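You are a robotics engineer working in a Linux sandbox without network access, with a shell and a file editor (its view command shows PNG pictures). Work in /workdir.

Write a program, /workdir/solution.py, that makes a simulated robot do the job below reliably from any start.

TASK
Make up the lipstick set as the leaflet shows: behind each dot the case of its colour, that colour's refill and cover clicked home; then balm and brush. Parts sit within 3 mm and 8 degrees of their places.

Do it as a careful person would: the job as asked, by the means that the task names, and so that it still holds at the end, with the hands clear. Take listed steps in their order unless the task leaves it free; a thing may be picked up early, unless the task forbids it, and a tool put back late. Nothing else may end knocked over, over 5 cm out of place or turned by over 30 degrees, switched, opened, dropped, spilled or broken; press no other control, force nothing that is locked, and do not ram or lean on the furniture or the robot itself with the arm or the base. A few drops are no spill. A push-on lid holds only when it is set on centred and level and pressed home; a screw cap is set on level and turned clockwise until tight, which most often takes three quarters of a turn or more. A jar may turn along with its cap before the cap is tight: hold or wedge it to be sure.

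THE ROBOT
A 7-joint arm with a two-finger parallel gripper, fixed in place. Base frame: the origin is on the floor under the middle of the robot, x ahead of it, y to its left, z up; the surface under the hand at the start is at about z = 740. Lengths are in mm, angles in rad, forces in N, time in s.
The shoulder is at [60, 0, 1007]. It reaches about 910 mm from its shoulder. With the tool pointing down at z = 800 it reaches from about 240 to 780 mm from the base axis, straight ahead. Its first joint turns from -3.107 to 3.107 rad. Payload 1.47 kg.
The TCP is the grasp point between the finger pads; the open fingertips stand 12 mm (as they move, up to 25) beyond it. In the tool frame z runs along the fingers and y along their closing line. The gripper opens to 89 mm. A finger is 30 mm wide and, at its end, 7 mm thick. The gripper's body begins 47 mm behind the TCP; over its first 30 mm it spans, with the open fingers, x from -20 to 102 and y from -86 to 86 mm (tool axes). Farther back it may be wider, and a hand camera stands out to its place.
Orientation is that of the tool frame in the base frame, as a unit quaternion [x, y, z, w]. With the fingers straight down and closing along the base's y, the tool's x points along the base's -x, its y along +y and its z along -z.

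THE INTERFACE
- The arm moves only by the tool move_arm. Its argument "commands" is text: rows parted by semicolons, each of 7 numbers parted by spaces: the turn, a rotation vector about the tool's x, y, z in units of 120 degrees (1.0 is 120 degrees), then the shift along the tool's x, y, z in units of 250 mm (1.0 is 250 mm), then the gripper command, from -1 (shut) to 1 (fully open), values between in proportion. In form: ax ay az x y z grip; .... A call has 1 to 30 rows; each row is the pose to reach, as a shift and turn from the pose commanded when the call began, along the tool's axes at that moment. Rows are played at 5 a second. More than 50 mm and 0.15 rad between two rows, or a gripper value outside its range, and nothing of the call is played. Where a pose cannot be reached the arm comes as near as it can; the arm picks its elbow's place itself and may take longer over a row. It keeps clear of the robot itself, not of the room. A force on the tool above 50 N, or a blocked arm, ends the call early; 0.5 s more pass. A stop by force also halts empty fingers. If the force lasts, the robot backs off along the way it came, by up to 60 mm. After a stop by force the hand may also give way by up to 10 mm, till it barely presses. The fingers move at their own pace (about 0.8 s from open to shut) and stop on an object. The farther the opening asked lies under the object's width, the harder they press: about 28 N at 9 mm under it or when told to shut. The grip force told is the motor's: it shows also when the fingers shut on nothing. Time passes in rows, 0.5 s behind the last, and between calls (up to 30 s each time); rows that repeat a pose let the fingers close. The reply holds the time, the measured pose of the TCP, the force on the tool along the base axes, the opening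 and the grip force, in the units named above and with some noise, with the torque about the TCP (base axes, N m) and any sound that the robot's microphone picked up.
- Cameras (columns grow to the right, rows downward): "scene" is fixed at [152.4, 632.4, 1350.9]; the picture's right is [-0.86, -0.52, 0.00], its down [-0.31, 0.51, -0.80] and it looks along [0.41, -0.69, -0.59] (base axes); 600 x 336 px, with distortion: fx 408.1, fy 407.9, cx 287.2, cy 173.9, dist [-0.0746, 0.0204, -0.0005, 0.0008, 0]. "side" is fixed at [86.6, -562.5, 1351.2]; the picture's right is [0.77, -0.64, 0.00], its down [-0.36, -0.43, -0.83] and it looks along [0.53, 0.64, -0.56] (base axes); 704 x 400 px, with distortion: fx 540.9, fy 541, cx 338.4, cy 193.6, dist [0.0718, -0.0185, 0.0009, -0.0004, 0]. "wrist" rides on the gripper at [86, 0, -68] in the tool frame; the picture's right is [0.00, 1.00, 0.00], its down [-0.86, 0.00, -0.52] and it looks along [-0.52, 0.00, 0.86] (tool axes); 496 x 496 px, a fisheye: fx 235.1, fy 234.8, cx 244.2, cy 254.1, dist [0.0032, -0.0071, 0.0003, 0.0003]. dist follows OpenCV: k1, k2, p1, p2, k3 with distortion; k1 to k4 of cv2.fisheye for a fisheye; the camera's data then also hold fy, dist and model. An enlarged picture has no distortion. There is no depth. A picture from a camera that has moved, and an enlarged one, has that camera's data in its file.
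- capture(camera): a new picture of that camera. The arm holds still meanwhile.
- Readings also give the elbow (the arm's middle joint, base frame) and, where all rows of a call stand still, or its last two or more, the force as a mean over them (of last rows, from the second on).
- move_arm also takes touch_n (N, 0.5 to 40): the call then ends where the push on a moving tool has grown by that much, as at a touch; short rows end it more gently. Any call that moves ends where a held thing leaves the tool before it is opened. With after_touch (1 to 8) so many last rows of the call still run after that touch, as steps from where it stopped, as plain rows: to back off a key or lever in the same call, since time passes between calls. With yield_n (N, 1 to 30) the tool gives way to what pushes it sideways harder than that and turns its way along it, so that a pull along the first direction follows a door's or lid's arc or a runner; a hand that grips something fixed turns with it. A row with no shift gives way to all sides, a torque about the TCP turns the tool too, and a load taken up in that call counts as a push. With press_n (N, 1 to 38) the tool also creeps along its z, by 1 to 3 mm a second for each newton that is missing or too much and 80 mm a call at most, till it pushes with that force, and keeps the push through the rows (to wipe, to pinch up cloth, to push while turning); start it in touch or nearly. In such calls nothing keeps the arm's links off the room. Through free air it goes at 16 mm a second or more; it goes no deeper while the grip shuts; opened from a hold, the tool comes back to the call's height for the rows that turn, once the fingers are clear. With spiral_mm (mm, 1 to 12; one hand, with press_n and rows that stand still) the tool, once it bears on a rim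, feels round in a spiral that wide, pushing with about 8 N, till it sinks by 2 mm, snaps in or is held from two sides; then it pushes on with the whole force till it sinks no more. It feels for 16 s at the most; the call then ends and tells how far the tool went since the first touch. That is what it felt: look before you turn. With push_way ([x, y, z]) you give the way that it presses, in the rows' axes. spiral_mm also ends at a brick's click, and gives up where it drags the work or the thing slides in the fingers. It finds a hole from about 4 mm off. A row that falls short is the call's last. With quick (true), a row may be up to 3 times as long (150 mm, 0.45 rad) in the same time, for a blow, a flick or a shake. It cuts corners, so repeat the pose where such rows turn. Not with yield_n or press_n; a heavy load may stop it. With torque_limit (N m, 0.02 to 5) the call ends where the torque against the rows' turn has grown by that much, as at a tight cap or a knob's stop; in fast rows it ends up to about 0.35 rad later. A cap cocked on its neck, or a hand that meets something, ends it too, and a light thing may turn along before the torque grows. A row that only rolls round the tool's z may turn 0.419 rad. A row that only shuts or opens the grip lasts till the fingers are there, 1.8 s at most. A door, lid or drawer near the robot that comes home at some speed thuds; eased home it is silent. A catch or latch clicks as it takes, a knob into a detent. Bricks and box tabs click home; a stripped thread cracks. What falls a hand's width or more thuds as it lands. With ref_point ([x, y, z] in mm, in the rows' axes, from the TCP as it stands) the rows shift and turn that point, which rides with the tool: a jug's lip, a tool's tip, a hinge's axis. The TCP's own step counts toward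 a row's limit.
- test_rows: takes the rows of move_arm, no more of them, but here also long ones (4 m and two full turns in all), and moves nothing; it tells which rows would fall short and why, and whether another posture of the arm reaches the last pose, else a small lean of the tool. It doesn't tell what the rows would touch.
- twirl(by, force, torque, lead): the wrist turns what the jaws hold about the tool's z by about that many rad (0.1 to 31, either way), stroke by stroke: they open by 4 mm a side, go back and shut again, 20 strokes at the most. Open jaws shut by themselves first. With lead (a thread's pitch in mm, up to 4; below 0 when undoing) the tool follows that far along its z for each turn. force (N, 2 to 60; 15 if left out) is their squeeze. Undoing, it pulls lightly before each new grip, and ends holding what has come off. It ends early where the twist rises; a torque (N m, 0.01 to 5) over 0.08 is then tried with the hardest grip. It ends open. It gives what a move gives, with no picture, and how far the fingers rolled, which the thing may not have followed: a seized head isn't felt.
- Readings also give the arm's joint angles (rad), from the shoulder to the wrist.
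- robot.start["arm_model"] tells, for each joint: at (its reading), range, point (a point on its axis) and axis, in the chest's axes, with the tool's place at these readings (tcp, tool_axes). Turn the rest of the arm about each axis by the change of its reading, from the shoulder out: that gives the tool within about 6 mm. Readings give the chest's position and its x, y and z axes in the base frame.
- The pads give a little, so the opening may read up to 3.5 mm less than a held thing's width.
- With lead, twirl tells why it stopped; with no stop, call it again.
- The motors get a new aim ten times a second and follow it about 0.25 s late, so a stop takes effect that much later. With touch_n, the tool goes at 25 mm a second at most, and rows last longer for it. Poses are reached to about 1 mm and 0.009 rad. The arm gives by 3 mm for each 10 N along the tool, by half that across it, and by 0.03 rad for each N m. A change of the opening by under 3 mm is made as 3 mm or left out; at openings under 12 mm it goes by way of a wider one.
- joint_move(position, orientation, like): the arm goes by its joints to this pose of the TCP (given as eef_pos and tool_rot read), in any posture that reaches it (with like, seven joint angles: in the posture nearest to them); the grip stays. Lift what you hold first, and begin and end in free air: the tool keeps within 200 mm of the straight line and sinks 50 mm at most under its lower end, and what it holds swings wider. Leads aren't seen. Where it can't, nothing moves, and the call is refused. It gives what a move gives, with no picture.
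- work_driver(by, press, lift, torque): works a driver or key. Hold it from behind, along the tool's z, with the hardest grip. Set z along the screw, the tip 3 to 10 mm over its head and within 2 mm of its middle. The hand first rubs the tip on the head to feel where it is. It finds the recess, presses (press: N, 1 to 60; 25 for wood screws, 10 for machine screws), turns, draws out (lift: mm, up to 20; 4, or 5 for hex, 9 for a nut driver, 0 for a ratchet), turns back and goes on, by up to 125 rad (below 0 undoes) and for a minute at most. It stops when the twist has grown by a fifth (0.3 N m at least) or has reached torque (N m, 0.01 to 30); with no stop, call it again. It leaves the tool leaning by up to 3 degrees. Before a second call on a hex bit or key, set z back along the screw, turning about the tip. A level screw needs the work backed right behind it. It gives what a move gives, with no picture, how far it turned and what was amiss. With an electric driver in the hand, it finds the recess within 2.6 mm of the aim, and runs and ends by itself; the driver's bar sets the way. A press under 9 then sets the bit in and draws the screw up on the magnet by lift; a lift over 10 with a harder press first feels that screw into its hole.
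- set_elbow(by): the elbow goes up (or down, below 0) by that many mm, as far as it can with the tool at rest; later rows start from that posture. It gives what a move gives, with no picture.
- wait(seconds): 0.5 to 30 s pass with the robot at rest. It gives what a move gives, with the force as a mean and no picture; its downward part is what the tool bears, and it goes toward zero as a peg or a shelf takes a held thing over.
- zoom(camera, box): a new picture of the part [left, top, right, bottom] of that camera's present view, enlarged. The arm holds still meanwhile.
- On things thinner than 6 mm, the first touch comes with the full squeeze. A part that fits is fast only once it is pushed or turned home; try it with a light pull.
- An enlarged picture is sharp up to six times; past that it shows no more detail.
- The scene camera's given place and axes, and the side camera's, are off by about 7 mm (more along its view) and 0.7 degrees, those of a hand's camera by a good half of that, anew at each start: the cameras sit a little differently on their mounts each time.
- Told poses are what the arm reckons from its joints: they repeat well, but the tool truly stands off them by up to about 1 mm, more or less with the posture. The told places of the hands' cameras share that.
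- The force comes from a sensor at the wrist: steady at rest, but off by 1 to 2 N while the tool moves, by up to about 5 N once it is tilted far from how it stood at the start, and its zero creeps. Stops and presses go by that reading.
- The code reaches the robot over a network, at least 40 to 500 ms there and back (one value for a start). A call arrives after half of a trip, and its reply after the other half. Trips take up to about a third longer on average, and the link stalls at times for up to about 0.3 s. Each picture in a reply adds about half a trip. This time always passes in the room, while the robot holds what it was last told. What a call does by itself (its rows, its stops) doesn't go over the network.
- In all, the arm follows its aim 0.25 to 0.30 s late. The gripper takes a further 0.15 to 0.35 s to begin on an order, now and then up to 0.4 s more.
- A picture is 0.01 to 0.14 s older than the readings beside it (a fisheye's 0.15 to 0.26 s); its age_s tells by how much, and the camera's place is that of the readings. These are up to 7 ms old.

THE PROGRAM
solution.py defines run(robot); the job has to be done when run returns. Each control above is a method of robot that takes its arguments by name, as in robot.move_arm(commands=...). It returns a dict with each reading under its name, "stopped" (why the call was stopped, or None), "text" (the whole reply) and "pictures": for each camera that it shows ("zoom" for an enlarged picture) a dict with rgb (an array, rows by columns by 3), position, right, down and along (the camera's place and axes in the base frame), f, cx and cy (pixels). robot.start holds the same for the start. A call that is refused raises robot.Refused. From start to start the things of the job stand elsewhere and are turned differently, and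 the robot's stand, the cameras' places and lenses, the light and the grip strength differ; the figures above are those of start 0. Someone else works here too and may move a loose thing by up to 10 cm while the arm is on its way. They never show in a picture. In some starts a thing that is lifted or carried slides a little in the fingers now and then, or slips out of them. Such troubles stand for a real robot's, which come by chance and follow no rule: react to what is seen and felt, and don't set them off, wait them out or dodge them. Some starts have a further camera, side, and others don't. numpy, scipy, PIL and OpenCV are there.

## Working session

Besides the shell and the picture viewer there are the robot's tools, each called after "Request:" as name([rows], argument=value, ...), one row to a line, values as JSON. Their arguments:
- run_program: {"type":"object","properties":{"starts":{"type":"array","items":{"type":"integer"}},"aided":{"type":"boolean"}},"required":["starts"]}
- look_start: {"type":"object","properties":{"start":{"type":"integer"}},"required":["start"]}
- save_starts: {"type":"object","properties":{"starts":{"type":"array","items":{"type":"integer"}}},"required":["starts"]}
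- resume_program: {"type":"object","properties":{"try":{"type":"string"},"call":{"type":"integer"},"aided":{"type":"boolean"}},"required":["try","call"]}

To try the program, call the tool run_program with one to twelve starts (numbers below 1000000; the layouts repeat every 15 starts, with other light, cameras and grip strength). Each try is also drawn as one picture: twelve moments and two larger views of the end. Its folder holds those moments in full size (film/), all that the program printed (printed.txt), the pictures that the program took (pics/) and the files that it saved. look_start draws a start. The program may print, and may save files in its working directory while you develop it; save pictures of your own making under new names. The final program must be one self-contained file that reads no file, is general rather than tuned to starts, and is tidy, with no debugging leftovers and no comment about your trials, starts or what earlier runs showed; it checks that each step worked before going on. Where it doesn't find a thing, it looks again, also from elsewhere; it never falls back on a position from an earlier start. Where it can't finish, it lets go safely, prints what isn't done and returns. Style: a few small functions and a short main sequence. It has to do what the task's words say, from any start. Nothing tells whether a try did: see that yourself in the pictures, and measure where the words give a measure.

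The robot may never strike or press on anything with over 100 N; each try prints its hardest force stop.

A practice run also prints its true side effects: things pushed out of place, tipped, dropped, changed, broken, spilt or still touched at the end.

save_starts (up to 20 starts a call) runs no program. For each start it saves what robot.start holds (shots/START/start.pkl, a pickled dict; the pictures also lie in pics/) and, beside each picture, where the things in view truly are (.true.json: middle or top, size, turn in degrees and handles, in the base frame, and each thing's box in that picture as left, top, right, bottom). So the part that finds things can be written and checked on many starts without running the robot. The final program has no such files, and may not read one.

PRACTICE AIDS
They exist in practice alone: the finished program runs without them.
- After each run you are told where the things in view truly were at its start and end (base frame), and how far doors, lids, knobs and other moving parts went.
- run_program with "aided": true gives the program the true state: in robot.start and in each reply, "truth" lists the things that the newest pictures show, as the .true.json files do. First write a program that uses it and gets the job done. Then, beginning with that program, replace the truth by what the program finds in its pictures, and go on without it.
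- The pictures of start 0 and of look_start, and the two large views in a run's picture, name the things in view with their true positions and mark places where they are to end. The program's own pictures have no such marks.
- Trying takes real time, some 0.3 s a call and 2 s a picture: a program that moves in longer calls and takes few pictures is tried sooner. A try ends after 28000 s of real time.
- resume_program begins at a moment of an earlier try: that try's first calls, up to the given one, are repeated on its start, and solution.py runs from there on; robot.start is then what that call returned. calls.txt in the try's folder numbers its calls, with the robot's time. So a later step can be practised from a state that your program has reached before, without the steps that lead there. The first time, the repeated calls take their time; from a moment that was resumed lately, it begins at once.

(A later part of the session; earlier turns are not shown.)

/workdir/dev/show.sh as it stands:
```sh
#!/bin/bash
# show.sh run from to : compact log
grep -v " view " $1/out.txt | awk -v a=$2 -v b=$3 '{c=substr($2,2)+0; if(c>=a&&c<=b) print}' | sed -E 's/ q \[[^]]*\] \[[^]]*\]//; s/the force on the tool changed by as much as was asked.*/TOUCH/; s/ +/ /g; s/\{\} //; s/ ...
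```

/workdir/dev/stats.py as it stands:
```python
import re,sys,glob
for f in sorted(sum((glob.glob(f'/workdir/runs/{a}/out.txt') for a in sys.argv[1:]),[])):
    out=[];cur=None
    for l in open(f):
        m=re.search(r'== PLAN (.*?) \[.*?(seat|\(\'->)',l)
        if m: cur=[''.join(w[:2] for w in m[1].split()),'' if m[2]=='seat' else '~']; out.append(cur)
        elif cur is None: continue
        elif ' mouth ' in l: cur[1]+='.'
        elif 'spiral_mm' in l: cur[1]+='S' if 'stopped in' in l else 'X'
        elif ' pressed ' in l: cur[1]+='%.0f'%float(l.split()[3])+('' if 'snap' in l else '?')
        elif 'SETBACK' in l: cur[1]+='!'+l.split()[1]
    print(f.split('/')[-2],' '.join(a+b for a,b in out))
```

View /workdir/runs/011_start0/film.png

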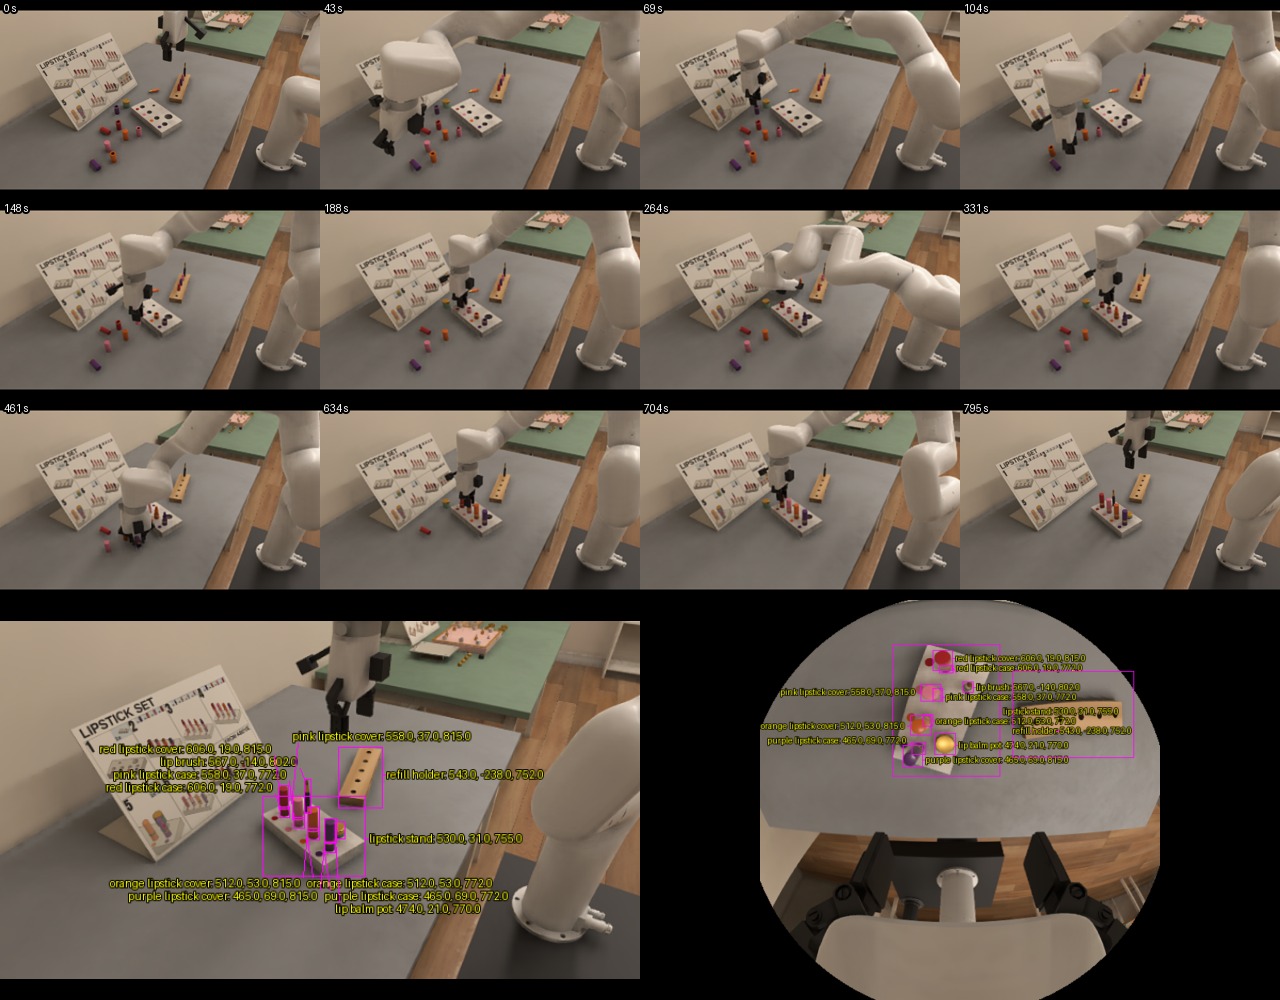

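Request:
run_program(starts=[4,5,6,7,8,9,10,11,12,13,14], aided=true)

```text
start 4: the program ran to its end; ended at 502 s after 355 calls; force stops 0; side effects: none; picture: runs/012_start4/film.png
truly, at the start (base frame, mm): lipstick stand middle [499.0, 4.0, 755.0], turned 166.0 degrees; red lipstick case middle [512.0, 229.0, 760.0], turned -74.0 degrees; pink lipstick case middle [647.0, 11.0, 760.0], turned -99.0 degrees; orange lipstick case middle [474.0, 185.0, 760.0], turned -95.0 degrees; purple lipstick case middle [599.0, 175.0, 760.0], turned -94.0 degrees; lip brush middle [615.0, -370.0, 795.0], turned -94.0 degrees; lip balm pot middle [495.0, -228.0, 758.0], turned 120.0 degrees; red lipstick refill middle [625.0, -220.0, 775.0], turned -94.0 degrees; red lipstick cover middle [679.0, 54.0, 762.0], turned -85.0 degrees; pink lipstick refill middle [618.0, -320.0, 775.0], turned -94.0 degrees; pink lipstick cover middle [688.0, 234.0, 762.0], turned -129.0 degrees; orange lipstick refill middle [629.0, -170.0, 775.0], turned -94.0 degrees; orange lipstick cover middle [639.0, 135.0, 762.0], turned -101.0 degrees; purple lipstick refill middle [622.0, -270.0, 775.0], turned -94.0 degrees; purple lipstick cover middle [569.0, 312.0, 762.0], turned -98.0 degrees
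truly, at the end (base frame, mm): lipstick stand middle [499.0, 4.0, 755.0], turned 166.0 degrees; red lipstick case middle [575.0, 0.0, 772.0], turned -105.0 degrees; pink lipstick case middle [527.0, 12.0, 772.0], turned -99.0 degrees; orange lipstick case middle [479.0, 24.0, 772.0], turned -125.0 degrees; purple lipstick case middle [430.0, 36.0, 772.0], turned -109.0 degrees; lip brush middle [541.0, -37.0, 802.0], turned 11.0 degrees; lip balm pot middle [444.0, -11.0, 770.0], turned 44.0 degrees; red lipstick refill middle [575.0, 0.0, 803.0], turned -79.0 degrees; red lipstick cover middle [575.0, 0.0, 815.0], turned -115.0 degrees; pink lipstick refill middle [527.0, 12.0, 803.0], turned -154.0 degrees; pink lipstick cover middle [527.0, 12.0, 815.0], turned -143.0 degrees; orange lipstick refill middle [479.0, 24.0, 803.0], turned -34.0 degrees; orange lipstick cover middle [479.0, 24.0, 815.0], turned -115.0 degrees; purple lipstick refill middle [430.0, 36.0, 803.0], turned -34.0 degrees; purple lipstick cover middle [430.0, 36.0, 815.0], turned -129.0 degrees; refill holder middle [621.0, -270.0, 752.0], turned -94.0 degrees
The set is made up.
clock 502 cpu 31 views 105

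start 5: the program ran to its end; ended at 708 s after 485 calls; force stops 0; side effects: none; picture: runs/012_start5/film.png
truly, at the start (base frame, mm): lipstick stand middle [522.0, -114.0, 755.0], turned -167.0 degrees; red lipstick case middle [448.0, 128.0, 760.0], turned -44.0 degrees; pink lipstick case middle [560.0, -7.0, 760.0], turned -98.0 degrees; orange lipstick case middle [536.0, 204.0, 760.0], turned -83.0 degrees; purple lipstick case middle [502.0, 129.0, 760.0], turned -79.0 degrees; lip brush middle [562.0, -469.0, 795.0], turned -102.0 degrees; lip balm pot middle [433.0, 51.0, 758.0], turned 50.0 degrees; red lipstick refill middle [593.0, -322.0, 775.0], turned -102.0 degrees; red lipstick cover middle [529.0, 45.0, 762.0], turned -107.0 degrees; pink lipstick refill middle [573.0, -420.0, 775.0], turned -102.0 degrees; pink lipstick cover middle [564.0, 118.0, 762.0], turned -71.0 degrees; orange lipstick refill middle [603.0, -273.0, 775.0], turned -102.0 degrees; orange lipstick cover middle [644.0, 38.0, 750.0], turned -113.0 degrees; purple lipstick refill middle [583.0, -371.0, 775.0], turned -102.0 degrees; purple lipstick cover middle [572.0, 260.0, 762.0], turned -115.0 degrees; leaflet middle [799.0, -177.0, 873.0], turned -94.0 degrees
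truly, at the end (base frame, mm): lipstick stand middle [522.0, -114.0, 755.0], turned -167.0 degrees; red lipstick case middle [593.0, -84.0, 772.0], turned -74.0 degrees; pink lipstick case middle [543.0, -95.0, 772.0], turned -59.0 degrees; orange lipstick case middle [495.0, -106.0, 772.0], turned -128.0 degrees; purple lipstick case middle [446.0, -117.0, 772.0], turned -110.0 degrees; lip brush middle [577.0, -132.0, 802.0], turned -132.0 degrees; lip balm pot middle [480.0, -153.0, 770.0], turned 4.0 degrees; red lipstick refill middle [593.0, -84.0, 803.0], turned -99.0 degrees; red lipstick cover middle [593.0, -84.0, 815.0], turned -121.0 degrees; pink lipstick refill middle [543.0, -95.0, 803.0], turned -26.0 degrees; pink lipstick cover middle [543.0, -95.0, 815.0], turned -100.0 degrees; orange lipstick refill middle [495.0, -106.0, 803.0], turned 94.0 degrees; orange lipstick cover middle [495.0, -106.0, 815.0], turned 74.0 degrees; purple lipstick refill middle [446.0, -117.0, 803.0], turned -57.0 degrees; purple lipstick cover middle [446.0, -117.0, 815.0], turned 80.0 degrees; leaflet middle [799.0, -177.0, 873.0], turned -94.0 degrees
c164 the arm was stopped on its way
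c290 the arm was stopped on its way
c294 no grip reaches the purple cover
c296 no grip reaches the purple cover
c298 no grip reaches the purple cover
c300 no grip reaches the purple cover
c302 no grip reaches the purple cover
Giving up for now: no grip reaches the purple cover
The set is made up.
clock 708 cpu 44 views 140

start 6: the program ran to its end; ended at 618 s after 455 calls; force stops 0; side effects: none; picture: runs/012_start6/film.png
truly, at the start (base frame, mm): lipstick stand middle [552.0, -47.0, 755.0], turned -57.0 degrees; red lipstick case middle [483.0, 129.0, 760.0], turned -99.0 degrees; pink lipstick case middle [537.0, 151.0, 760.0], turned -121.0 degrees; orange lipstick case middle [463.0, 282.0, 760.0], turned -71.0 degrees; purple lipstick case middle [625.0, 126.0, 760.0], turned -60.0 degrees; lip brush middle [688.0, -408.0, 795.0], turned -93.0 degrees; lip balm pot middle [692.0, -14.0, 758.0], turned 107.0 degrees; red lipstick refill middle [696.0, -258.0, 775.0], turned -93.0 degrees; red lipstick cover middle [718.0, 208.0, 762.0], turned -90.0 degrees; pink lipstick refill middle [721.0, -500.0, 748.0], turned 161.0 degrees; pink lipstick cover middle [562.0, 277.0, 762.0], turned -121.0 degrees; orange lipstick refill middle [699.0, -209.0, 775.0], turned -93.0 degrees; orange lipstick cover middle [735.0, 87.0, 762.0], turned -101.0 degrees; purple lipstick refill middle [694.0, -308.0, 775.0], turned -93.0 degrees; purple lipstick cover middle [644.0, 288.0, 762.0], turned -120.0 degrees
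truly, at the end (base frame, mm): lipstick stand middle [552.0, -47.0, 755.0], turned -57.0 degrees; red lipstick case middle [500.0, 9.0, 772.0], turned -128.0 degrees; pink lipstick case middle [527.0, -33.0, 772.0], turned -166.0 degrees; orange lipstick case middle [555.0, -75.0, 772.0], turned -132.0 degrees; purple lipstick case middle [582.0, -118.0, 772.0], turned -91.0 degrees; lip brush middle [550.0, 11.0, 802.0], turned 178.0 degrees; lip balm pot middle [603.0, -73.0, 770.0], turned 132.0 degrees; red lipstick refill middle [500.0, 9.0, 803.0], turned -93.0 degrees; red lipstick cover middle [500.0, 9.0, 815.0], turned -134.0 degrees; pink lipstick refill middle [527.0, -33.0, 803.0], turned -93.0 degrees; pink lipstick cover middle [527.0, -33.0, 815.0], turned 180.0 degrees; orange lipstick refill middle [555.0, -75.0, 803.0], turned -48.0 degrees; orange lipstick cover middle [555.0, -75.0, 815.0], turned -161.0 degrees; purple lipstick refill middle [582.0, -118.0, 803.0], turned -48.0 degrees; purple lipstick cover middle [582.0, -118.0, 815.0], turned -165.0 degrees
c61 it is not in the fingers
c398 the arm was stopped on its way
c444 it is not in its seat
The set is made up.
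clock 618 cpu 42 views 145

start 7: the program ran to its end; ended at 730 s after 500 calls; force stops 0; side effects: none; picture: runs/012_start7/film.png
truly, at the start (base frame, mm): lipstick stand middle [408.0, -135.0, 755.0], turned -89.0 degrees; red lipstick case middle [490.0, 386.0, 760.0], turned -77.0 degrees; pink lipstick case middle [466.0, 167.0, 760.0], turned -86.0 degrees; orange lipstick case middle [611.0, 417.0, 760.0], turned -98.0 degrees; purple lipstick case middle [687.0, 234.0, 760.0], turned -98.0 degrees; lip brush middle [617.0, -167.0, 795.0], turned -68.0 degrees; lip balm pot middle [514.0, -257.0, 758.0], turned 156.0 degrees; red lipstick refill middle [561.0, -28.0, 775.0], turned -68.0 degrees; red lipstick cover middle [637.0, 331.0, 762.0], turned -70.0 degrees; pink lipstick refill middle [599.0, -121.0, 775.0], turned -68.0 degrees; pink lipstick cover middle [697.0, 342.0, 762.0], turned -101.0 degrees; orange lipstick refill middle [543.0, 18.0, 775.0], turned -68.0 degrees; orange lipstick cover middle [525.0, 243.0, 750.0], turned -148.0 degrees; purple lipstick refill middle [580.0, -75.0, 775.0], turned -68.0 degrees; purple lipstick cover middle [561.0, 455.0, 762.0], turned -109.0 degrees; refill holder middle [580.0, -75.0, 752.0], turned -68.0 degrees
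truly, at the end (base frame, mm): lipstick stand middle [408.0, -135.0, 755.0], turned -89.0 degrees; red lipstick case middle [393.0, -60.0, 772.0], turned 132.0 degrees; pink lipstick case middle [394.0, -111.0, 772.0], turned -145.0 degrees; orange lipstick case middle [395.0, -160.0, 772.0], turned -158.0 degrees; purple lipstick case middle [396.0, -211.0, 772.0], turned -142.0 degrees; lip brush middle [437.0, -84.0, 802.0], turned -53.0 degrees; lip balm pot middle [437.0, -185.0, 770.0], turned -173.0 degrees; red lipstick refill middle [393.0, -60.0, 803.0], turned -126.0 degrees; red lipstick cover middle [393.0, -60.0, 815.0], turned -163.0 degrees; pink lipstick refill middle [394.0, -111.0, 803.0], turned 174.0 degrees; pink lipstick cover middle [394.0, -111.0, 815.0], turned 168.0 degrees; orange lipstick refill middle [395.0, -160.0, 803.0], turned -83.0 degrees; orange lipstick cover middle [395.0, -160.0, 815.0], turned -150.0 degrees; purple lipstick refill middle [396.0, -211.0, 803.0], turned -68.0 degrees; purple lipstick cover middle [396.0, -211.0, 815.0], turned 176.0 degrees; refill holder middle [580.0, -75.0, 752.0], turned -68.0 degrees
c76 the arm was stopped on its way
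c143 things have moved
c154 the arm was stopped on its way
c166 the arm was stopped on its way
The set is made up.
clock 730 cpu 42 views 140

start 8: the program ran to its end; ended at 1301 s after 768 calls; force stops 0; side effects: none; picture: runs/012_start8/film.png
truly, at the start (base frame, mm): lipstick stand middle [447.0, -128.0, 755.0], turned 112.0 degrees; red lipstick case middle [493.0, 208.0, 760.0], turned -58.0 degrees; pink lipstick case middle [400.0, 23.0, 760.0], turned 125.0 degrees; orange lipstick case middle [403.0, 247.0, 760.0], turned -91.0 degrees; purple lipstick case middle [626.0, 13.0, 760.0], turned -87.0 degrees; lip brush middle [616.0, -483.0, 795.0], turned -68.0 degrees; lip balm pot middle [745.0, -299.0, 758.0], turned 36.0 degrees; red lipstick refill middle [559.0, -344.0, 775.0], turned -68.0 degrees; red lipstick cover middle [545.0, 102.0, 762.0], turned -103.0 degrees; pink lipstick refill middle [597.0, -437.0, 775.0], turned -68.0 degrees; pink lipstick cover middle [565.0, 210.0, 762.0], turned -51.0 degrees; orange lipstick refill middle [633.0, -161.0, 748.0], turned -119.0 degrees; orange lipstick cover middle [634.0, -68.0, 750.0], turned -13.0 degrees; purple lipstick refill middle [578.0, -391.0, 775.0], turned -68.0 degrees; purple lipstick cover middle [615.0, 236.0, 762.0], turned -86.0 degrees; leaflet middle [794.0, 11.0, 873.0], turned -90.0 degrees
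truly, at the end (base frame, mm): lipstick stand middle [447.0, -128.0, 755.0], turned 112.0 degrees; red lipstick case middle [488.0, -192.0, 772.0], turned -117.0 degrees; pink lipstick case middle [470.0, -146.0, 772.0], turned 95.0 degrees; orange lipstick case middle [451.0, -99.0, 772.0], turned -151.0 degrees; purple lipstick case middle [433.0, -53.0, 772.0], turned -102.0 degrees; lip brush middle [616.0, -483.0, 795.0], turned -68.0 degrees; lip balm pot middle [397.0, -94.0, 781.0], turned 97.0 degrees; red lipstick refill middle [488.0, -192.0, 803.0], turned -67.0 degrees; red lipstick cover middle [488.0, -192.0, 815.0], turned -141.0 degrees; pink lipstick refill middle [470.0, -146.0, 803.0], turned -38.0 degrees; pink lipstick cover middle [470.0, -146.0, 815.0], turned -110.0 degrees; orange lipstick refill middle [451.0, -99.0, 803.0], turned 60.0 degrees; orange lipstick cover middle [451.0, -99.0, 815.0], turned -122.0 degrees; purple lipstick refill middle [433.0, -53.0, 803.0], turned -53.0 degrees; purple lipstick cover middle [433.0, -53.0, 815.0], turned -131.0 degrees; refill holder middle [578.0, -391.0, 752.0], turned -68.0 degrees
c45 it is not where it was
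c429 it is not in its seat
c470 it is not to be seen
c509 it is not to be seen
c548 it is not to be seen
c586 it is not to be seen
c617 the arm was stopped on its way
Giving up for now: the arm was stopped on its way
c618 the arm was stopped on its way
c621 the arm was stopped on its way
c624 the arm was stopped on its way
c627 the arm was stopped on its way
c630 the arm was stopped on its way
c633 the arm was stopped on its way
Giving up for now: the arm was stopped on its way
c671 the arm was stopped on its way
c674 the arm was stopped on its way
c677 the arm was stopped on its way
c680 the arm was stopped on its way
c712 the arm was stopped on its way
c715 the arm was stopped on its way
Giving up for now: the arm was stopped on its way
c716 the arm was stopped on its way
c719 the arm was stopped on its way
c722 the arm was stopped on its way
c725 the arm was stopped on its way
c728 the arm was stopped on its way
c731 the arm was stopped on its way
Giving up for now: the arm was stopped on its way
lf.move(*poses, **options):
           ~~~~~~~~~^^^^^^^^^^^^^^^^^^^
  File "solution.py", line 828, in move
    return all(self.play(steps[i:i + size], **options) for i in range(0, len(steps), size))
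  File "solution.py", line 828, in <genexpr>
    return all(self.play(steps[i:i + size], **options) for i in range(0, len(steps), size))
               ~~~~~~~~~^^^^^^^^^^^^^^^^^^^^^^^^^^^^^^
  File "solution.py", line 816, in play
    stopped = self.send(poses, **options)
  File "solution.py", line 808, in send
    reply = self.call("move_arm", commands=text, **options)
  File "solution.py", line 799, in call
    return getattr(self.robot, control)(**arguments)
           ~~~~~~~~~~~~~~~~~~~~~~~~~~~~^^^^^^^^^^^^^
  File "solution.py", line 1568, in call
    if _S["clock"] > 1300: raise RuntimeError("watchdog")
                           ^^^^^^^^^^^^^^^^^^^^^^^^^^^^^^
RuntimeError: watchdog

clock 1301 cpu 87 views 300

start 9: the program ran to its end; ended at 666 s after 413 calls; force stops 0; side effects: none; picture: runs/012_start9/film.png
truly, at the start (base frame, mm): lipstick stand middle [566.0, -97.0, 755.0], turned -152.0 degrees; red lipstick case middle [481.0, 152.0, 760.0], turned -111.0 degrees; pink lipstick case middle [510.0, 68.0, 760.0], turned -93.0 degrees; orange lipstick case middle [530.0, 129.0, 760.0], turned -93.0 degrees; purple lipstick case middle [558.0, 32.0, 760.0], turned 22.0 degrees; lip brush middle [570.0, -490.0, 795.0], turned -110.0 degrees; lip balm pot middle [428.0, -340.0, 758.0], turned 13.0 degrees; red lipstick refill middle [620.0, -349.0, 775.0], turned -110.0 degrees; red lipstick cover middle [617.0, 120.0, 762.0], turned -119.0 degrees; pink lipstick refill middle [587.0, -443.0, 775.0], turned -110.0 degrees; pink lipstick cover middle [752.0, 184.0, 762.0], turned -87.0 degrees; orange lipstick refill middle [568.0, -226.0, 748.0], turned 175.0 degrees; orange lipstick cover middle [666.0, 79.0, 762.0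], turned -128.0 degrees; purple lipstick refill middle [603.0, -396.0, 775.0], turned -110.0 degrees; purple lipstick cover middle [599.0, 174.0, 750.0], turned -20.0 degrees
truly, at the end (base frame, mm): lipstick stand middle [566.0, -97.0, 755.0], turned -152.0 degrees; red lipstick case middle [626.0, -49.0, 772.0], turned -125.0 degrees; pink lipstick case middle [582.0, -73.0, 772.0], turned -108.0 degrees; orange lipstick case middle [538.0, -97.0, 772.0], turned -109.0 degrees; purple lipstick case middle [494.0, -120.0, 772.0], turned 6.0 degrees; lip brush middle [625.0, -100.0, 802.0], turned -124.0 degrees; lip balm pot middle [536.0, -145.0, 770.0], turned -2.0 degrees; red lipstick refill middle [626.0, -49.0, 803.0], turned -78.0 degrees; red lipstick cover middle [626.0, -49.0, 815.0], turned -134.0 degrees; pink lipstick refill middle [582.0, -73.0, 803.0], turned -169.0 degrees; pink lipstick cover middle [582.0, -73.0, 815.0], turned -102.0 degrees; orange lipstick refill middle [538.0, -97.0, 803.0], turned -103.0 degrees; orange lipstick cover middle [538.0, -97.0, 815.0], turned -129.0 degrees; purple lipstick refill middle [494.0, -120.0, 803.0], turned -50.0 degrees; purple lipstick cover middle [494.0, -120.0, 815.0], turned 90.0 degrees
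The set is made up.
clock 665 cpu 35 views 117

start 10: the program ran to its end; ended at 576 s after 416 calls; force stops 0; side effects: none; picture: runs/012_start10/film.png
truly, at the start (base frame, mm): lipstick stand middle [634.0, 73.0, 755.0], turned 130.0 degrees; red lipstick case middle [517.0, 284.0, 760.0], turned -99.0 degrees; pink lipstick case middle [491.0, 125.0, 760.0], turned -99.0 degrees; orange lipstick case middle [531.0, 327.0, 760.0], turned -93.0 degrees; purple lipstick case middle [591.0, 219.0, 760.0], turned 142.0 degrees; lip brush middle [648.0, -319.0, 795.0], turned -98.0 degrees; lip balm pot middle [452.0, 46.0, 758.0], turned -9.0 degrees; red lipstick refill middle [667.0, -170.0, 775.0], turned -98.0 degrees; red lipstick cover middle [642.0, 277.0, 750.0], turned -17.0 degrees; pink lipstick refill middle [654.0, -269.0, 775.0], turned -98.0 degrees; pink lipstick cover middle [578.0, 280.0, 762.0], turned -83.0 degrees; orange lipstick refill middle [674.0, -121.0, 775.0], turned -98.0 degrees; orange lipstick cover middle [719.0, 241.0, 762.0], turned -93.0 degrees; purple lipstick refill middle [661.0, -220.0, 775.0], turned -98.0 degrees; purple lipstick cover middle [650.0, 370.0, 750.0], turned 9.0 degrees; refill holder middle [661.0, -220.0, 752.0], turned -98.0 degrees
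truly, at the end (base frame, mm): lipstick stand middle [634.0, 73.0, 755.0], turned 130.0 degrees; red lipstick case middle [693.0, 25.0, 772.0], turned -144.0 degrees; pink lipstick case middle [661.0, 63.0, 772.0], turned -128.0 degrees; orange lipstick case middle [629.0, 102.0, 772.0], turned -152.0 degrees; purple lipstick case middle [597.0, 140.0, 772.0], turned -159.0 degrees; lip brush middle [643.0, 15.0, 802.0], turned -38.0 degrees; lip balm pot middle [581.0, 94.0, 770.0], turned 20.0 degrees; red lipstick refill middle [693.0, 25.0, 803.0], turned -98.0 degrees; red lipstick cover middle [693.0, 25.0, 815.0], turned 90.0 degrees; pink lipstick refill middle [661.0, 63.0, 803.0], turned -172.0 degrees; pink lipstick cover middle [661.0, 63.0, 815.0], turned -127.0 degrees; orange lipstick refill middle [629.0, 102.0, 803.0], turned -52.0 degrees; orange lipstick cover middle [629.0, 102.0, 815.0], turned -123.0 degrees; purple lipstick refill middle [597.0, 140.0, 803.0], turned -22.0 degrees; purple lipstick cover middle [597.0, 140.0, 815.0], turned 76.0 degrees; refill holder middle [659.0, -219.0, 752.0], turned -98.0 degrees
The set is made up.
clock 576 cpu 34 views 115

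start 11: the program ran to its end; ended at 919 s after 630 calls; force stops 0; side effects: none; picture: runs/012_start11/film.png
truly, at the start (base frame, mm): lipstick stand middle [434.0, 33.0, 755.0], turned 12.0 degrees; red lipstick case middle [534.0, 335.0, 760.0], turned -53.0 degrees; pink lipstick case middle [520.0, 205.0, 760.0], turned -91.0 degrees; orange lipstick case middle [421.0, 309.0, 760.0], turned -126.0 degrees; purple lipstick case middle [460.0, 153.0, 760.0], turned -76.0 degrees; lip brush middle [576.0, -326.0, 795.0], turned -82.0 degrees; lip balm pot middle [709.0, -376.0, 758.0], turned -176.0 degrees; red lipstick refill middle [555.0, -177.0, 775.0], turned -82.0 degrees; red lipstick cover middle [615.0, 277.0, 762.0], turned -106.0 degrees; pink lipstick refill middle [569.0, -276.0, 775.0], turned -82.0 degrees; pink lipstick cover middle [600.0, 322.0, 762.0], turned -86.0 degrees; orange lipstick refill middle [548.0, -128.0, 775.0], turned -82.0 degrees; orange lipstick cover middle [580.0, 135.0, 750.0], turned 110.0 degrees; purple lipstick refill middle [562.0, -227.0, 775.0], turned -82.0 degrees; purple lipstick cover middle [634.0, 381.0, 762.0], turned -103.0 degrees; refill holder middle [562.0, -227.0, 752.0], turned -82.0 degrees
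truly, at the end (base frame, mm): lipstick stand middle [434.0, 33.0, 755.0], turned 12.0 degrees; red lipstick case middle [363.0, 4.0, 772.0], turned -83.0 degrees; pink lipstick case middle [412.0, 14.0, 772.0], turned -122.0 degrees; orange lipstick case middle [461.0, 24.0, 772.0], turned -170.0 degrees; purple lipstick case middle [511.0, 34.0, 772.0], turned -90.0 degrees; lip brush middle [379.0, 53.0, 802.0], turned 38.0 degrees; lip balm pot middle [478.0, 70.0, 770.0], turned 139.0 degrees; red lipstick refill middle [363.0, 4.0, 803.0], turned -115.0 degrees; red lipstick cover middle [363.0, 4.0, 815.0], turned -136.0 degrees; pink lipstick cover middle [412.0, 14.0, 815.0], turned -161.0 degrees; orange lipstick refill middle [461.0, 24.0, 803.0], turned -35.0 degrees; orange lipstick cover middle [461.0, 24.0, 815.0], turned 165.0 degrees; purple lipstick cover middle [511.0, 34.0, 815.0], turned -133.0 degrees; refill holder middle [561.0, -226.0, 752.0], turned -82.0 degrees; leaflet middle [825.0, 170.0, 873.0], turned -110.0 degrees
c210 the arm was stopped on its way
c347 it does not go in
c390 it does not go in
c436 it does not go in
c480 it does not go in
c485 it is not in the fingers
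The set is made up.
clock 919 cpu 49 views 178

start 12: the program ran to its end; ended at 711 s after 414 calls; force stops 0; side effects: none; picture: runs/012_start12/film.png
truly, at the start (base frame, mm): lipstick stand middle [496.0, 7.0, 755.0], turned -4.0 degrees; red lipstick case middle [470.0, 348.0, 760.0], turned -76.0 degrees; pink lipstick case middle [529.0, 161.0, 760.0], turned -115.0 degrees; orange lipstick case middle [456.0, 307.0, 760.0], turned -84.0 degrees; purple lipstick case middle [578.0, 208.0, 760.0], turned 113.0 degrees; lip brush middle [490.0, -289.0, 795.0], turned -124.0 degrees; lip balm pot middle [443.0, 113.0, 758.0], turned -32.0 degrees; red lipstick refill middle [574.0, -164.0, 775.0], turned -124.0 degrees; red lipstick cover middle [698.0, 171.0, 762.0], turned -59.0 degrees; pink lipstick refill middle [518.0, -247.0, 775.0], turned -124.0 degrees; pink lipstick cover middle [661.0, 270.0, 750.0], turned 65.0 degrees; orange lipstick refill middle [602.0, -123.0, 775.0], turned -124.0 degrees; orange lipstick cover middle [603.0, 118.0, 762.0], turned -97.0 degrees; purple lipstick refill middle [546.0, -206.0, 775.0], turned -124.0 degrees; purple lipstick cover middle [630.0, 325.0, 762.0], turned -51.0 degrees; refill holder middle [546.0, -206.0, 752.0], turned -124.0 degrees
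truly, at the end (base frame, mm): lipstick stand middle [496.0, 7.0, 755.0], turned -4.0 degrees; red lipstick case middle [421.0, -1.0, 772.0], turned -122.0 degrees; pink lipstick case middle [470.0, -5.0, 772.0], turned -129.0 degrees; orange lipstick case middle [521.0, -9.0, 772.0], turned -143.0 degrees; purple lipstick case middle [571.0, -12.0, 772.0], turned 98.0 degrees; lip brush middle [449.0, 42.0, 802.0], turned -19.0 degrees; lip balm pot middle [549.0, 32.0, 770.0], turned 13.0 degrees; red lipstick refill middle [421.0, -1.0, 803.0], turned -109.0 degrees; red lipstick cover middle [421.0, -1.0, 815.0], turned -75.0 degrees; pink lipstick refill middle [470.0, -5.0, 803.0], turned -153.0 degrees; pink lipstick cover middle [470.0, -5.0, 815.0], turned 105.0 degrees; orange lipstick refill middle [521.0, -9.0, 803.0], turned -150.0 degrees; orange lipstick cover middle [521.0, -9.0, 815.0], turned -112.0 degrees; purple lipstick refill middle [571.0, -12.0, 803.0], turned -140.0 degrees; purple lipstick cover middle [571.0, -12.0, 815.0], turned -81.0 degrees; refill holder middle [546.0, -206.0, 752.0], turned -124.0 degrees
c290 it is not where it was
The set is made up.
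clock 711 cpu 34 views 117

start 13: the program ran to its end; ended at 839 s after 457 calls; force stops 0; side effects: none; picture: runs/012_start13/film.png
truly, at the start (base frame, mm): lipstick stand middle [458.0, -10.0, 755.0], turned 173.0 degrees; red lipstick case middle [492.0, 174.0, 760.0], turned -79.0 degrees; pink lipstick case middle [566.0, 95.0, 760.0], turned -94.0 degrees; orange lipstick case middle [549.0, 352.0, 760.0], turned -94.0 degrees; purple lipstick case middle [411.0, 214.0, 760.0], turned -56.0 degrees; lip brush middle [667.0, -403.0, 795.0], turned -76.0 degrees; lip balm pot middle [416.0, -218.0, 758.0], turned 38.0 degrees; red lipstick refill middle [630.0, -258.0, 775.0], turned -76.0 degrees; red lipstick cover middle [618.0, 218.0, 762.0], turned -61.0 degrees; pink lipstick refill middle [666.0, -469.0, 748.0], turned -128.0 degrees; pink lipstick cover middle [494.0, 294.0, 762.0], turned -56.0 degrees; orange lipstick refill middle [618.0, -209.0, 775.0], turned -76.0 degrees; orange lipstick cover middle [636.0, 99.0, 762.0], turned -118.0 degrees; purple lipstick refill middle [643.0, -306.0, 775.0], turned -76.0 degrees; purple lipstick cover middle [663.0, 374.0, 750.0], turned 6.0 degrees
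truly, at the end (base frame, mm): lipstick stand middle [373.0, -42.0, 755.0], turned 169.0 degrees; red lipstick case middle [450.0, -43.0, 772.0], turned -100.0 degrees; pink lipstick case middle [401.0, -34.0, 772.0], turned -108.0 degrees; orange lipstick case middle [351.0, -24.0, 772.0], turned -138.0 degrees; purple lipstick case middle [303.0, -13.0, 772.0], turned -155.0 degrees; lip brush middle [417.0, -81.0, 802.0], turned -1.0 degrees; lip balm pot middle [318.0, -60.0, 770.0], turned -36.0 degrees; red lipstick refill middle [450.0, -43.0, 803.0], turned -46.0 degrees; red lipstick cover middle [450.0, -43.0, 815.0], turned -76.0 degrees; pink lipstick refill middle [401.0, -34.0, 803.0], turned 72.0 degrees; pink lipstick cover middle [401.0, -34.0, 815.0], turned -74.0 degrees; orange lipstick refill middle [351.0, -24.0, 803.0], turned -45.0 degrees; orange lipstick cover middle [351.0, -24.0, 815.0], turned -134.0 degrees; purple lipstick refill middle [303.0, -13.0, 803.0], turned -46.0 degrees; purple lipstick cover middle [303.0, -13.0, 815.0], turned 75.0 degrees; leaflet middle [833.0, 87.0, 873.0], turned -81.0 degrees
c53 the arm was stopped on its way
The set is made up.
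clock 839 cpu 42 views 140

start 14: the program ran to its end; ended at 869 s after 634 calls; force stops 0; side effects: none; picture: runs/012_start14/film.png
truly, at the start (base frame, mm): lipstick stand middle [418.0, 59.0, 755.0], turned -114.0 degrees; red lipstick case middle [588.0, 158.0, 760.0], turned -11.0 degrees; pink lipstick case middle [536.0, -33.0, 760.0], turned -89.0 degrees; orange lipstick case middle [465.0, 221.0, 760.0], turned 89.0 degrees; purple lipstick case middle [576.0, 110.0, 760.0], turned 10.0 degrees; lip brush middle [650.0, -493.0, 795.0], turned -93.0 degrees; lip balm pot middle [512.0, -259.0, 758.0], turned 100.0 degrees; red lipstick refill middle [657.0, -343.0, 775.0], turned -93.0 degrees; red lipstick cover middle [570.0, 55.0, 750.0], turned 105.0 degrees; pink lipstick refill middle [652.0, -443.0, 775.0], turned -93.0 degrees; pink lipstick cover middle [708.0, 111.0, 762.0], turned -105.0 degrees; orange lipstick refill middle [623.0, -172.0, 748.0], turned -19.0 degrees; orange lipstick cover middle [706.0, -60.0, 762.0], turned -62.0 degrees; purple lipstick refill middle [655.0, -393.0, 775.0], turned -93.0 degrees; purple lipstick cover middle [644.0, 147.0, 762.0], turned -89.0 degrees
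truly, at the end (base frame, mm): lipstick stand middle [418.0, 59.0, 755.0], turned -114.0 degrees; red lipstick case middle [436.0, 133.0, 772.0], turned 6.0 degrees; pink lipstick case middle [416.0, 88.0, 772.0], turned -58.0 degrees; orange lipstick case middle [395.0, 42.0, 772.0], turned 90.0 degrees; purple lipstick case middle [375.0, -3.0, 772.0], turned -49.0 degrees; lip brush middle [649.0, -493.0, 795.0], turned -93.0 degrees; lip balm pot middle [423.0, 2.0, 770.0], turned 100.0 degrees; red lipstick refill middle [436.0, 133.0, 803.0], turned -32.0 degrees; red lipstick cover middle [436.0, 133.0, 815.0], turned 134.0 degrees; pink lipstick refill middle [416.0, 88.0, 803.0], turned 12.0 degrees; pink lipstick cover middle [416.0, 88.0, 815.0], turned -119.0 degrees; orange lipstick refill middle [395.0, 42.0, 803.0], turned -82.0 degrees; orange lipstick cover middle [395.0, 42.0, 815.0], turned 14.0 degrees; purple lipstick refill middle [375.0, -3.0, 803.0], turned -48.0 degrees; purple lipstick cover middle [375.0, -3.0, 815.0], turned -89.0 degrees; leaflet middle [855.0, 2.0, 873.0], turned -93.0 degrees
c427 it is not where it was
c439 it is not where it was
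c453 it is not where it was
c465 it is not where it was
c477 it is not where it was
c489 it is not where it was
Giving up for now: it is not where it was
c499 it is not where it was
c511 it is not where it was
c523 it is not where it was
c535 it is not where it was
c547 it is not where it was
c559 it is not where it was
Giving up for now: it is not where it was
c569 it is not where it was
c581 it is not where it was
c593 it is not where it was
c605 it is not where it was
c617 it is not where it was
c629 it is not where it was
Giving up for now: it is not where it was
Not done: brush
clock 869 cpu 68 views 272
```

```bash
cd /workdir; python3 dev/stats.py '012_*' | cut -c1-260; dev/show.sh runs/012_start8 421 433 170; dev/show.sh runs/012_start8 615 621 230
```

```text
012_start10 puca.. orca.. pica. reca.. pure.14 orre.14 pire.14 rere.17 puco~ puco.13 orco.14 pico.16 reco~ reco.15 ba. br.
012_start11 puca. orca.. pica. reca.. pure.15 orre.14 pire.17 rere!c210 rere~ rere~ rere.15 puco.14 orco~ orco.....!c347 orco.....!c390 orco.....!c436 orco.....!c480!c485 orco~ orco.15 pico.14 reco.17 ba. br.
012_start12 puca. orca.. pica..S reca. pure.16 orre.14 pire.12 rere.14 puco.16 orco.14 pico~!c290 pico~ pico.15 reco.17 ba. br..
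012_start13 puca!c53 puca. orca.. pica..S reca.. pure.17 orre.16 pire~ pire~ pire.14 rere.14 puco~ puco.13 orco.12 pico.13 reco..14 ba. br.
012_start14 puca.. orca.. pica. reca.. pure.17 orre~ orre~ orre.18 pire.17 rere.14 puco.16 orco..S22? orco16 pico.16 reco~ reco.15 ba. br!c427 br!c439 br!c453 br!c465 br!c477 br!c489 br!c499 br!c511 br!c523 br!c535 br!c547 br!c559 br!c569 br!c581 br!c593 br!c6
012_start4 puca. orca. pica. reca. pure.14 orre.15 pire.16 rere.16 puco.14 orco.14 pico.13 reco.15 ba. br.
012_start5 puca..S orca. pica..S reca. pure..14 orre!c164 orre~ orre~ orre.14 pire.14 rere.15 puco!c290!c294!c296!c298!c300!c302 orco~ orco.14 pico.12 reco.15 ba.. br. puco~ puco.15
012_start6 puca.!c61 orca. pica..S reca.. pure.14 orre.17 pire~ pire~ pire.15 rere.18 puco.15 orco.13 pico.13 reco.15 ba!c398 ba. br.!c444
012_start7 puca..S orca!c76 orca~ orca. pica. reca!c143 reca!c154 reca~!c166 reca~ reca. pure.14 orre.15 pire.17 rere.18 puco.15 orco~ orco~ orco.16 pico..X15 reco.14 ba. br.
012_start8 puca!c45 puca.. orca. pica. reca. pure.17 orre~ orre.12 pire.17 rere.16 puco.14 orco~ orco~ orco.13 pico.12 reco.17 ba..!c429!c470!c509!c548!c586!c617 br!c618 br!c621 br!c624 br!c627 br!c630 br!c633!c671!c674!c677!c680!c712!c715 br!c716 br!c719 br!c
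012_start9 puca.. orca. pica. reca. pure.15 orre~ orre.16 pire.13 rere.14 puco~ puco.14 orco.14 pico.16 reco.14 ba. br.
 668.9 c421 mv 4 {touch_n: 4.0} [397.9 -95.2 822.6] [29.9 14.7 -0. ] F [-0.1 0.3 -0.5] g 32.0 27.9 
 670.5 c422 mv 13 {touch_n: 3.5} [398.2 -94.9 819.2] [29.9 14.7 -0. ] F [-0.4 0.2 0. ] g 32.0 27.8 stopped in row 4: TOUCH
 671.6 c423 mv 2 [398.5 -95. 826.5] [29.9 14.7 -0. ] F [ 0.1 0.4 -0.4] g 32.0 27.6 
 671.6 c424 grip balm foot [-6.07 0.52 49.28] -> [-25.62 0.47 60.12] turn [ -0. -21.1 -0. ] [826.81 0.94 0.35] err [ -6.73 -5.84 -16.42] tilt 0
 671.6 c424 mouth [403.96 -92.03 770. ] stand [ 448.57 -128. 740. ] foot [ 390.53 -100.14 761.83]
 674.2 c425 mv 7 {touch_n: 4.0} [391.5 -98.8 836.1] [29.9 35.9 -0.1] F [ 0.2 0.3 -0.5] g 32.0 27.7 
 677.6 c426 mv 13 {touch_n: 3.5} [391.5 -98.9 814.7] [29.9 35.9 -0.1] F [-0.2 0.9 1.4] g 32.0 28.0 stopped in row 13: TOUCH
 679.7 c427 mv 3 [391.4 -98.9 814.7] [29.8 35.9 -0. ] F [ 0.4 0.6 -0.1] g 42.4 0.1 
 681.0 c428 mv 3 [391.1 -98.4 883.1] [29.9 35.9 -0.2] F [ 0.4 0.5 -0.3] g 42.4 0.1 
 681.0 c429 seen balm [403.94 -91.67 770.01] [0. 0. 1.] False [20.5 0.59 0.15] err [ 6.94 2.33 -10.99] tilt 50
 681.0 c429 forget (balm, )
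 681.0 c429 SETBACK it is not in its seat
 682.6 c430 mv 2 [391.1 -98.4 883.1] [29.9 35.9 -0.2] F [ 0.6 0.5 -0.2] g 42.4 0.0 
 682.6 c432 seen balm [390.18 -98.15 770.01] [0. 0. 1.] False [523.11 0.8 0.43] err [ -6.82 -4.15 -10.99] tilt 50
 682.6 c433 seen balm [390.23 -98.11 770.01] [0. 0. 1.] False [505.94 0.79 0.43] err [ -6.77 -4.11 -10.99] tilt 50
1048.2 c615 mv 8 [600.6 120.6 905.2] [89.9 11.2 0.2] F [0.3 1. 0.2] g 88.3 0.2 
1052.3 c617 mv 16 [ 599.9 -310.9 903.4] [89.9 11.4 0.2] F [0.3 1.5 0.1] g 88.3 0.1 
1052.3 c617 SETBACK the arm was stopped on its way
1052.3 c617 PRINT Giving up for now: the arm was stopped on its way
1052.3 c617 == PLAN brush [ 615.67 -485.42 795.51] [-45. 15. 0.] -> seat cost 0.0
1054.8 c618 mv 20 [ 600.7 -311.7 904.7] [88.5 11.4 0.1] F [0.1 0.7 0.3] g 22.4 0.0 
1054.8 c618 SETBACK the arm was stopped on its way
1056.0 c619 mv 2 [ 600.7 -311.5 903.9] [88.5 11.4 0.2] F [0. 0.8 0.3] g 22.4 0.0 
1056.0 c620 == PLAN brush [ 615.11 -483.71 795.51] [-45. 15. -0.] -> seat cost 0.0
1058.0 c621 mv 20 [ 600.5 -312.9 903.9] [86.5 11.5 0.2] F [0.1 0.7 0. ] g 22.4 0.1 
1058.0 c621 SETBACK the arm was stopped on its way
```

```bash
cd /workdir; grep " c61[2-8] .*mv" runs/012_start8/out.txt | cut -c1-200; dev/show.sh runs/012_start8 409 421 170 | grep -v " mv "; dev/show.sh runs/012_start11 312 347 150 | grep -v " mv [0-9] \| mv 1[01] "; dev/show.sh runs/012_start14 423 433 170 | grep -v " mv "
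```

```text
1040.5 c612    mv 16 {} [ 439.8 -360.1  904.9] [-89.9  11.4  -0. ] F [ 0.2  0.8 -0.2] g 88.3 0.1 q [-2.6 -0.6  1.8  2.   0.6  0.9  0.4] [ 0.8 -1. ]  
1045.9 c614    mv 20 {} [561.9   4.9 904.6] [46.8 11.5 -0.2] F [0.2 0.1 0.5] g 88.3 0.0 q [-2.1 -0.2  2.   2.1  0.5  0.8 -1.2] [0.8 1. ]  
1048.2 c615    mv 8 {} [600.6 120.6 905.2] [89.9 11.2  0.2] F [0.3 1.  0.2] g 88.3 0.2 q [-2.3 -0.5  2.3  1.8  0.6  1.1 -1.8] [1.  1.5]  
1052.3 c617    mv 16 {} [ 599.9 -310.9  903.4] [89.9 11.4  0.2] F [0.3 1.5 0.1] g 88.3 0.1 q [-3.1 -1.3  1.6  1.2  1.4  1.9 -2.6] [1.3 2.2]  
1054.8 c618    mv 20 {} [ 600.7 -311.7  904.7] [88.5 11.4  0.1] F [0.1 0.7 0.3] g 22.4 0.0 q [-3.1 -1.2  1.6  1.2  1.3  1.8 -2.6] [1.3 2.2]  
 650.7 c410 forget (balm, )
 658.0 c415 grip balm foot [-6.66 -0. 50.38] -> [-6.4 0.55 50.4 ] turn [0. 0.2 0. ] [1206.28 0.86 0.93] err [ 0.93 -0.68 -0.66] tilt 0
 666.8 c420 grip balm foot [-6.4 0.55 50.4 ] -> [-6.37 0.52 50.4 ] turn [-0. -0. -0.] [991.24 0.79 0.85] err [ 0.94 -1.23 -0.15] tilt 0
 666.8 c420 mouth [403.82 -92.22 770. ] stand [ 448.46 -128.16 740. ] foot [401.94 -93.23 778.84]
 481.5 c315 == PLAN orange cover [599.84 160.09 762.51] [15. -0. 0.] -> seat cost 0.0
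 485.5 c316 mv 15 [600.1 159.7 826.4] [14.9 -0.1 -0.1] F [-0.3 -0.2 -0.2] g 32.1 0.1 
 485.5 c318 seen orange cover [597.97 162.14 762.51] [0. 0. 1.] True [597. 0.71 0.76] err [-1.03 1.14 -0.49] tilt 175
 491.3 c321 forget (cover, orange)
 497.3 c326 grip orange cover foot [ 0.42 -0. 42.7 ] -> [-0.01 0.33 42.7 ] turn [-0. -0. 0.] [400.8 0.71 0.56] err [-1.27 -0.9 -0.09] tilt 180
 499.9 c328 grip orange cover foot [-0.01 0.33 42.7 ] -> [ 0.22 0.42 42.71] turn [-0. -0.1 0. ] [455.08 0.72 0.63] err [-0.51 -0.89 -0.21] tilt 180
 499.9 c328 mouth [459.76 23.33 812. ] stand [432.61 32.26 740. ] foot [460.37 23.23 837.29]
 503.1 c330 mv 22 {touch_n: 3.5} [460.3 23.4 873.3] [ 0.1 -0.3 0.3] F [-0.3 -0.3 0.6] g 20.4 27.9 stopped in row 3: TOUCH
 504.3 c332 grip orange cover foot [ 0.22 0.42 42.71] -> [ 0.06 0.33 42.7 ] turn [ 0. 0. -0.] [322.77 0.65 0.62] err [-0.38 -0.71 0.1 ] tilt 180
 504.3 c332 mouth [460.03 23.16 812. ] stand [432.82 32.2 740. ] foot [460.5 23.42 830.59]
 507.4 c334 mv 22 {touch_n: 3.5} [460.6 23.2 873.3] [ 0.1 -0.3 0.3] F [ 0. -0.3 0.1] g 20.4 28.1 stopped in row 3: TOUCH
 508.5 c336 grip orange cover foot [ 0.06 0.33 42.7 ] -> [-0.04 0.28 42.7 ] turn [ 0. 0. -0.] [341.18 0.68 0.54] err [-0.79 0.14 0.11] tilt 180
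 508.5 c336 mouth [459.81 23.1 812. ] stand [432.68 32.25 740. ] foot [460.1 23.27 830.6 ]
 511.7 c338 mv 22 {touch_n: 3.5} [461. 23. 873.2] [ 0.1 -0.3 0.3] F [-0.4 -0.4 0.5] g 20.4 28.4 stopped in row 3: TOUCH
 512.8 c340 grip orange cover foot [-0.04 0.28 42.7 ] -> [ 0.15 0.38 42.71] turn [-0. -0. 0.] [444.89 0.7 0.67] err [ 0.01 -0.25 -0. ] tilt 180
 512.8 c340 mouth [460.23 23.15 812. ] stand [433.04 32.2 740. ] foot [460.89 22.87 830.49]
 515.9 c342 mv 22 {touch_n: 3.5} [459.5 23.4 873.2] [ 0.1 -0.3 0.3] F [-0.2 -0.1 0.8] g 20.4 27.4 stopped in row 3: TOUCH
 517.2 c344 grip orange cover foot [ 0.15 0.38 42.71] -> [ 0.11 0.39 42.71] turn [-0. 0. -0.] [366.93 0.67 0.63] err [-0.52 0.14 0. ] tilt 180
 517.2 c344 mouth [460.3 23.5 812. ] stand [432.84 32.31 740. ] foot [459.36 23.27 830.49]
 520.1 c346 mv 22 {touch_n: 3.5} [459.9 23.7 873.1] [ 0.1 -0.3 0.3] F [-0.8 -0.3 0.5] g 20.4 28.4 stopped in row 3: TOUCH
 521.2 c347 SETBACK it does not go in
 634.8 c424 seen balm [422.56 2.17 769.9 ] [0. 0. 1.] True [1025.04 0.86 0.96] err [-0.44 0.17 -0.1 ] tilt 0
 634.8 c424 == PLAN brush [ 648.86 -494.63 795.51] [-45. 22. 0.] -> seat cost 0.0
 639.6 c427 seen brush [ 647.85 -493.44 795.51] [0. 0. 1.] False [229.12 0.29 0.93] err [-1.15 -0.44 0.51] tilt 0
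 639.6 c427 forget (brush, )
 639.6 c427 SETBACK it is not where it was
 641.4 c430 seen brush [ 647.73 -493.43 795.51] [0. 0. 1.] False [218.67 0.27 0.93] err [-1.27 -0.43 0.51] tilt 0
```

```bash
cd /workdir; grep -h -B1 "SETBACK the arm" runs/012_start{5,6,7,11,13}/out.txt | grep " mv " | sed -E 's/ q \[[^]]*\] \[[^]]*\]//; s/ +/ /g' | cut -c1-150; dev/show.sh runs/012_start5 290 294 150 | grep -v " mv "; dev/show.sh runs/012_start11 295 312 150 | grep -v " mv "; grep -n "orange cover" runs/012_start11/out.txt | head -3 | cut -c1-160;  grep -n "spiral" runs/012_start14/out.txt | cut -c1-30
```

```text
 230.0 c164 mv 10 {} [ 518.8 -144.5 892.9] [-25.4 -0.1 -0.1] F [ 0.8 -0.5 -0.5] g 0.0 22.3 stopped in row 7: the held thing left the tool; the command
 419.3 c290 mv 14 {} [515.5 92.6 891.5] [10. 0.5 -0. ] F [0.6 0. 0.1] g 0.0 22.6 stopped in row 6: the held thing left the tool; the commanded pose is
 537.2 c398 mv 9 {} [662.7 -33.5 901.7] [9.9 0.2 0.1] F [-0.2 0.1 0. ] g 0.0 20.4 stopped in row 4: the held thing left the tool; the commanded pose i
 107.8 c76 mv 19 {} [440.4 -30.3 859.3] [-39.6 -0.1 0.1] F [-0.3 -0.1 0.1] g 0.0 22.8 stopped in row 14: the held thing left the tool; the commanded p
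 218.3 c154 mv 18 {} [430.2 260.4 858.7] [21.4 0.1 0.3] F [-0.3 -0.2 0.2] g 0.0 22.5 stopped in row 5: the held thing left the tool; the commanded pos
 238.0 c166 mv 3 {} [403.2 370.6 833.6] [126.1 -39.9 -0.1] F [ 0. -0.5 0.6] g 0.0 23.3 stopped in row 3: the held thing left the tool; the commanded p
 303.9 c210 mv 10 {} [413. -44.2 893.8] [-3.7 0.2 -0.1] F [-0.4 -0.3 -0.2] g 0.0 23.3 stopped in row 7: the held thing left the tool; the commanded po
 96.3 c53 mv 9 {} [385.5 13.6 851.3] [-0.2 0.3 0.3] F [ 0. 0.2 -0.1] g 0.0 20.3 stopped in row 8: the held thing left the tool; the commanded pose is 
 419.3 c290 SETBACK the arm was stopped on its way
 424.7 c294 seen purple cover [458.75 21.17 750.5 ] [0.48 0.88 0. ] True [984.81 0.85 0.82] err [-0.25 -0.83 -0.5 ] tilt 90
 424.7 c294 SETBACK no grip reaches the purple cover
 445.8 c295 == PLAN orange cover [579.23 135.11 750.5 ] [110. -40. 0.] (->, array([600. , 160. , 762.51]), array([0., 0., 1.])) cost 0.1
 450.7 c298 seen orange cover [580.23 135.34 750.5 ] [-0.34 0.94 0. ] True [830.87 0.84 0.79] err [0.23 0.34 0.5 ] tilt 90
 457.3 c301 forget (cover, orange)
 467.9 c307 grip orange cover foot [-13.51 -0. 37.03] -> [-11.09 0.4 38.93] turn [0. 4.9 0. ] [766.33 0.92 1. ] err [ 0.02 -1.82 1.75] tilt 180
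26:  35.1 c20   seen orange cover [579.23 135.11 750.5 ] [-0.34  0.94  0.  ] True [908.8    0.81   0.84] err [-0.77  0.11  0.5 ] tilt 90
397: 445.8 c295 == PLAN orange cover [579.23 135.11 750.5 ] [110. -40.   0.] ('->', array([600.  , 160.  , 762.51]), array([0., 0., 1.])) cost 0.1
401: 450.7 c298   seen orange cover [580.23 135.34 750.5 ] [-0.34  0.94  0.  ] True [830.87   0.84   0.79] err [0.23 0.34 0.5 ] tilt 90
418: 468.8 c311    mv 5 {'pres
```

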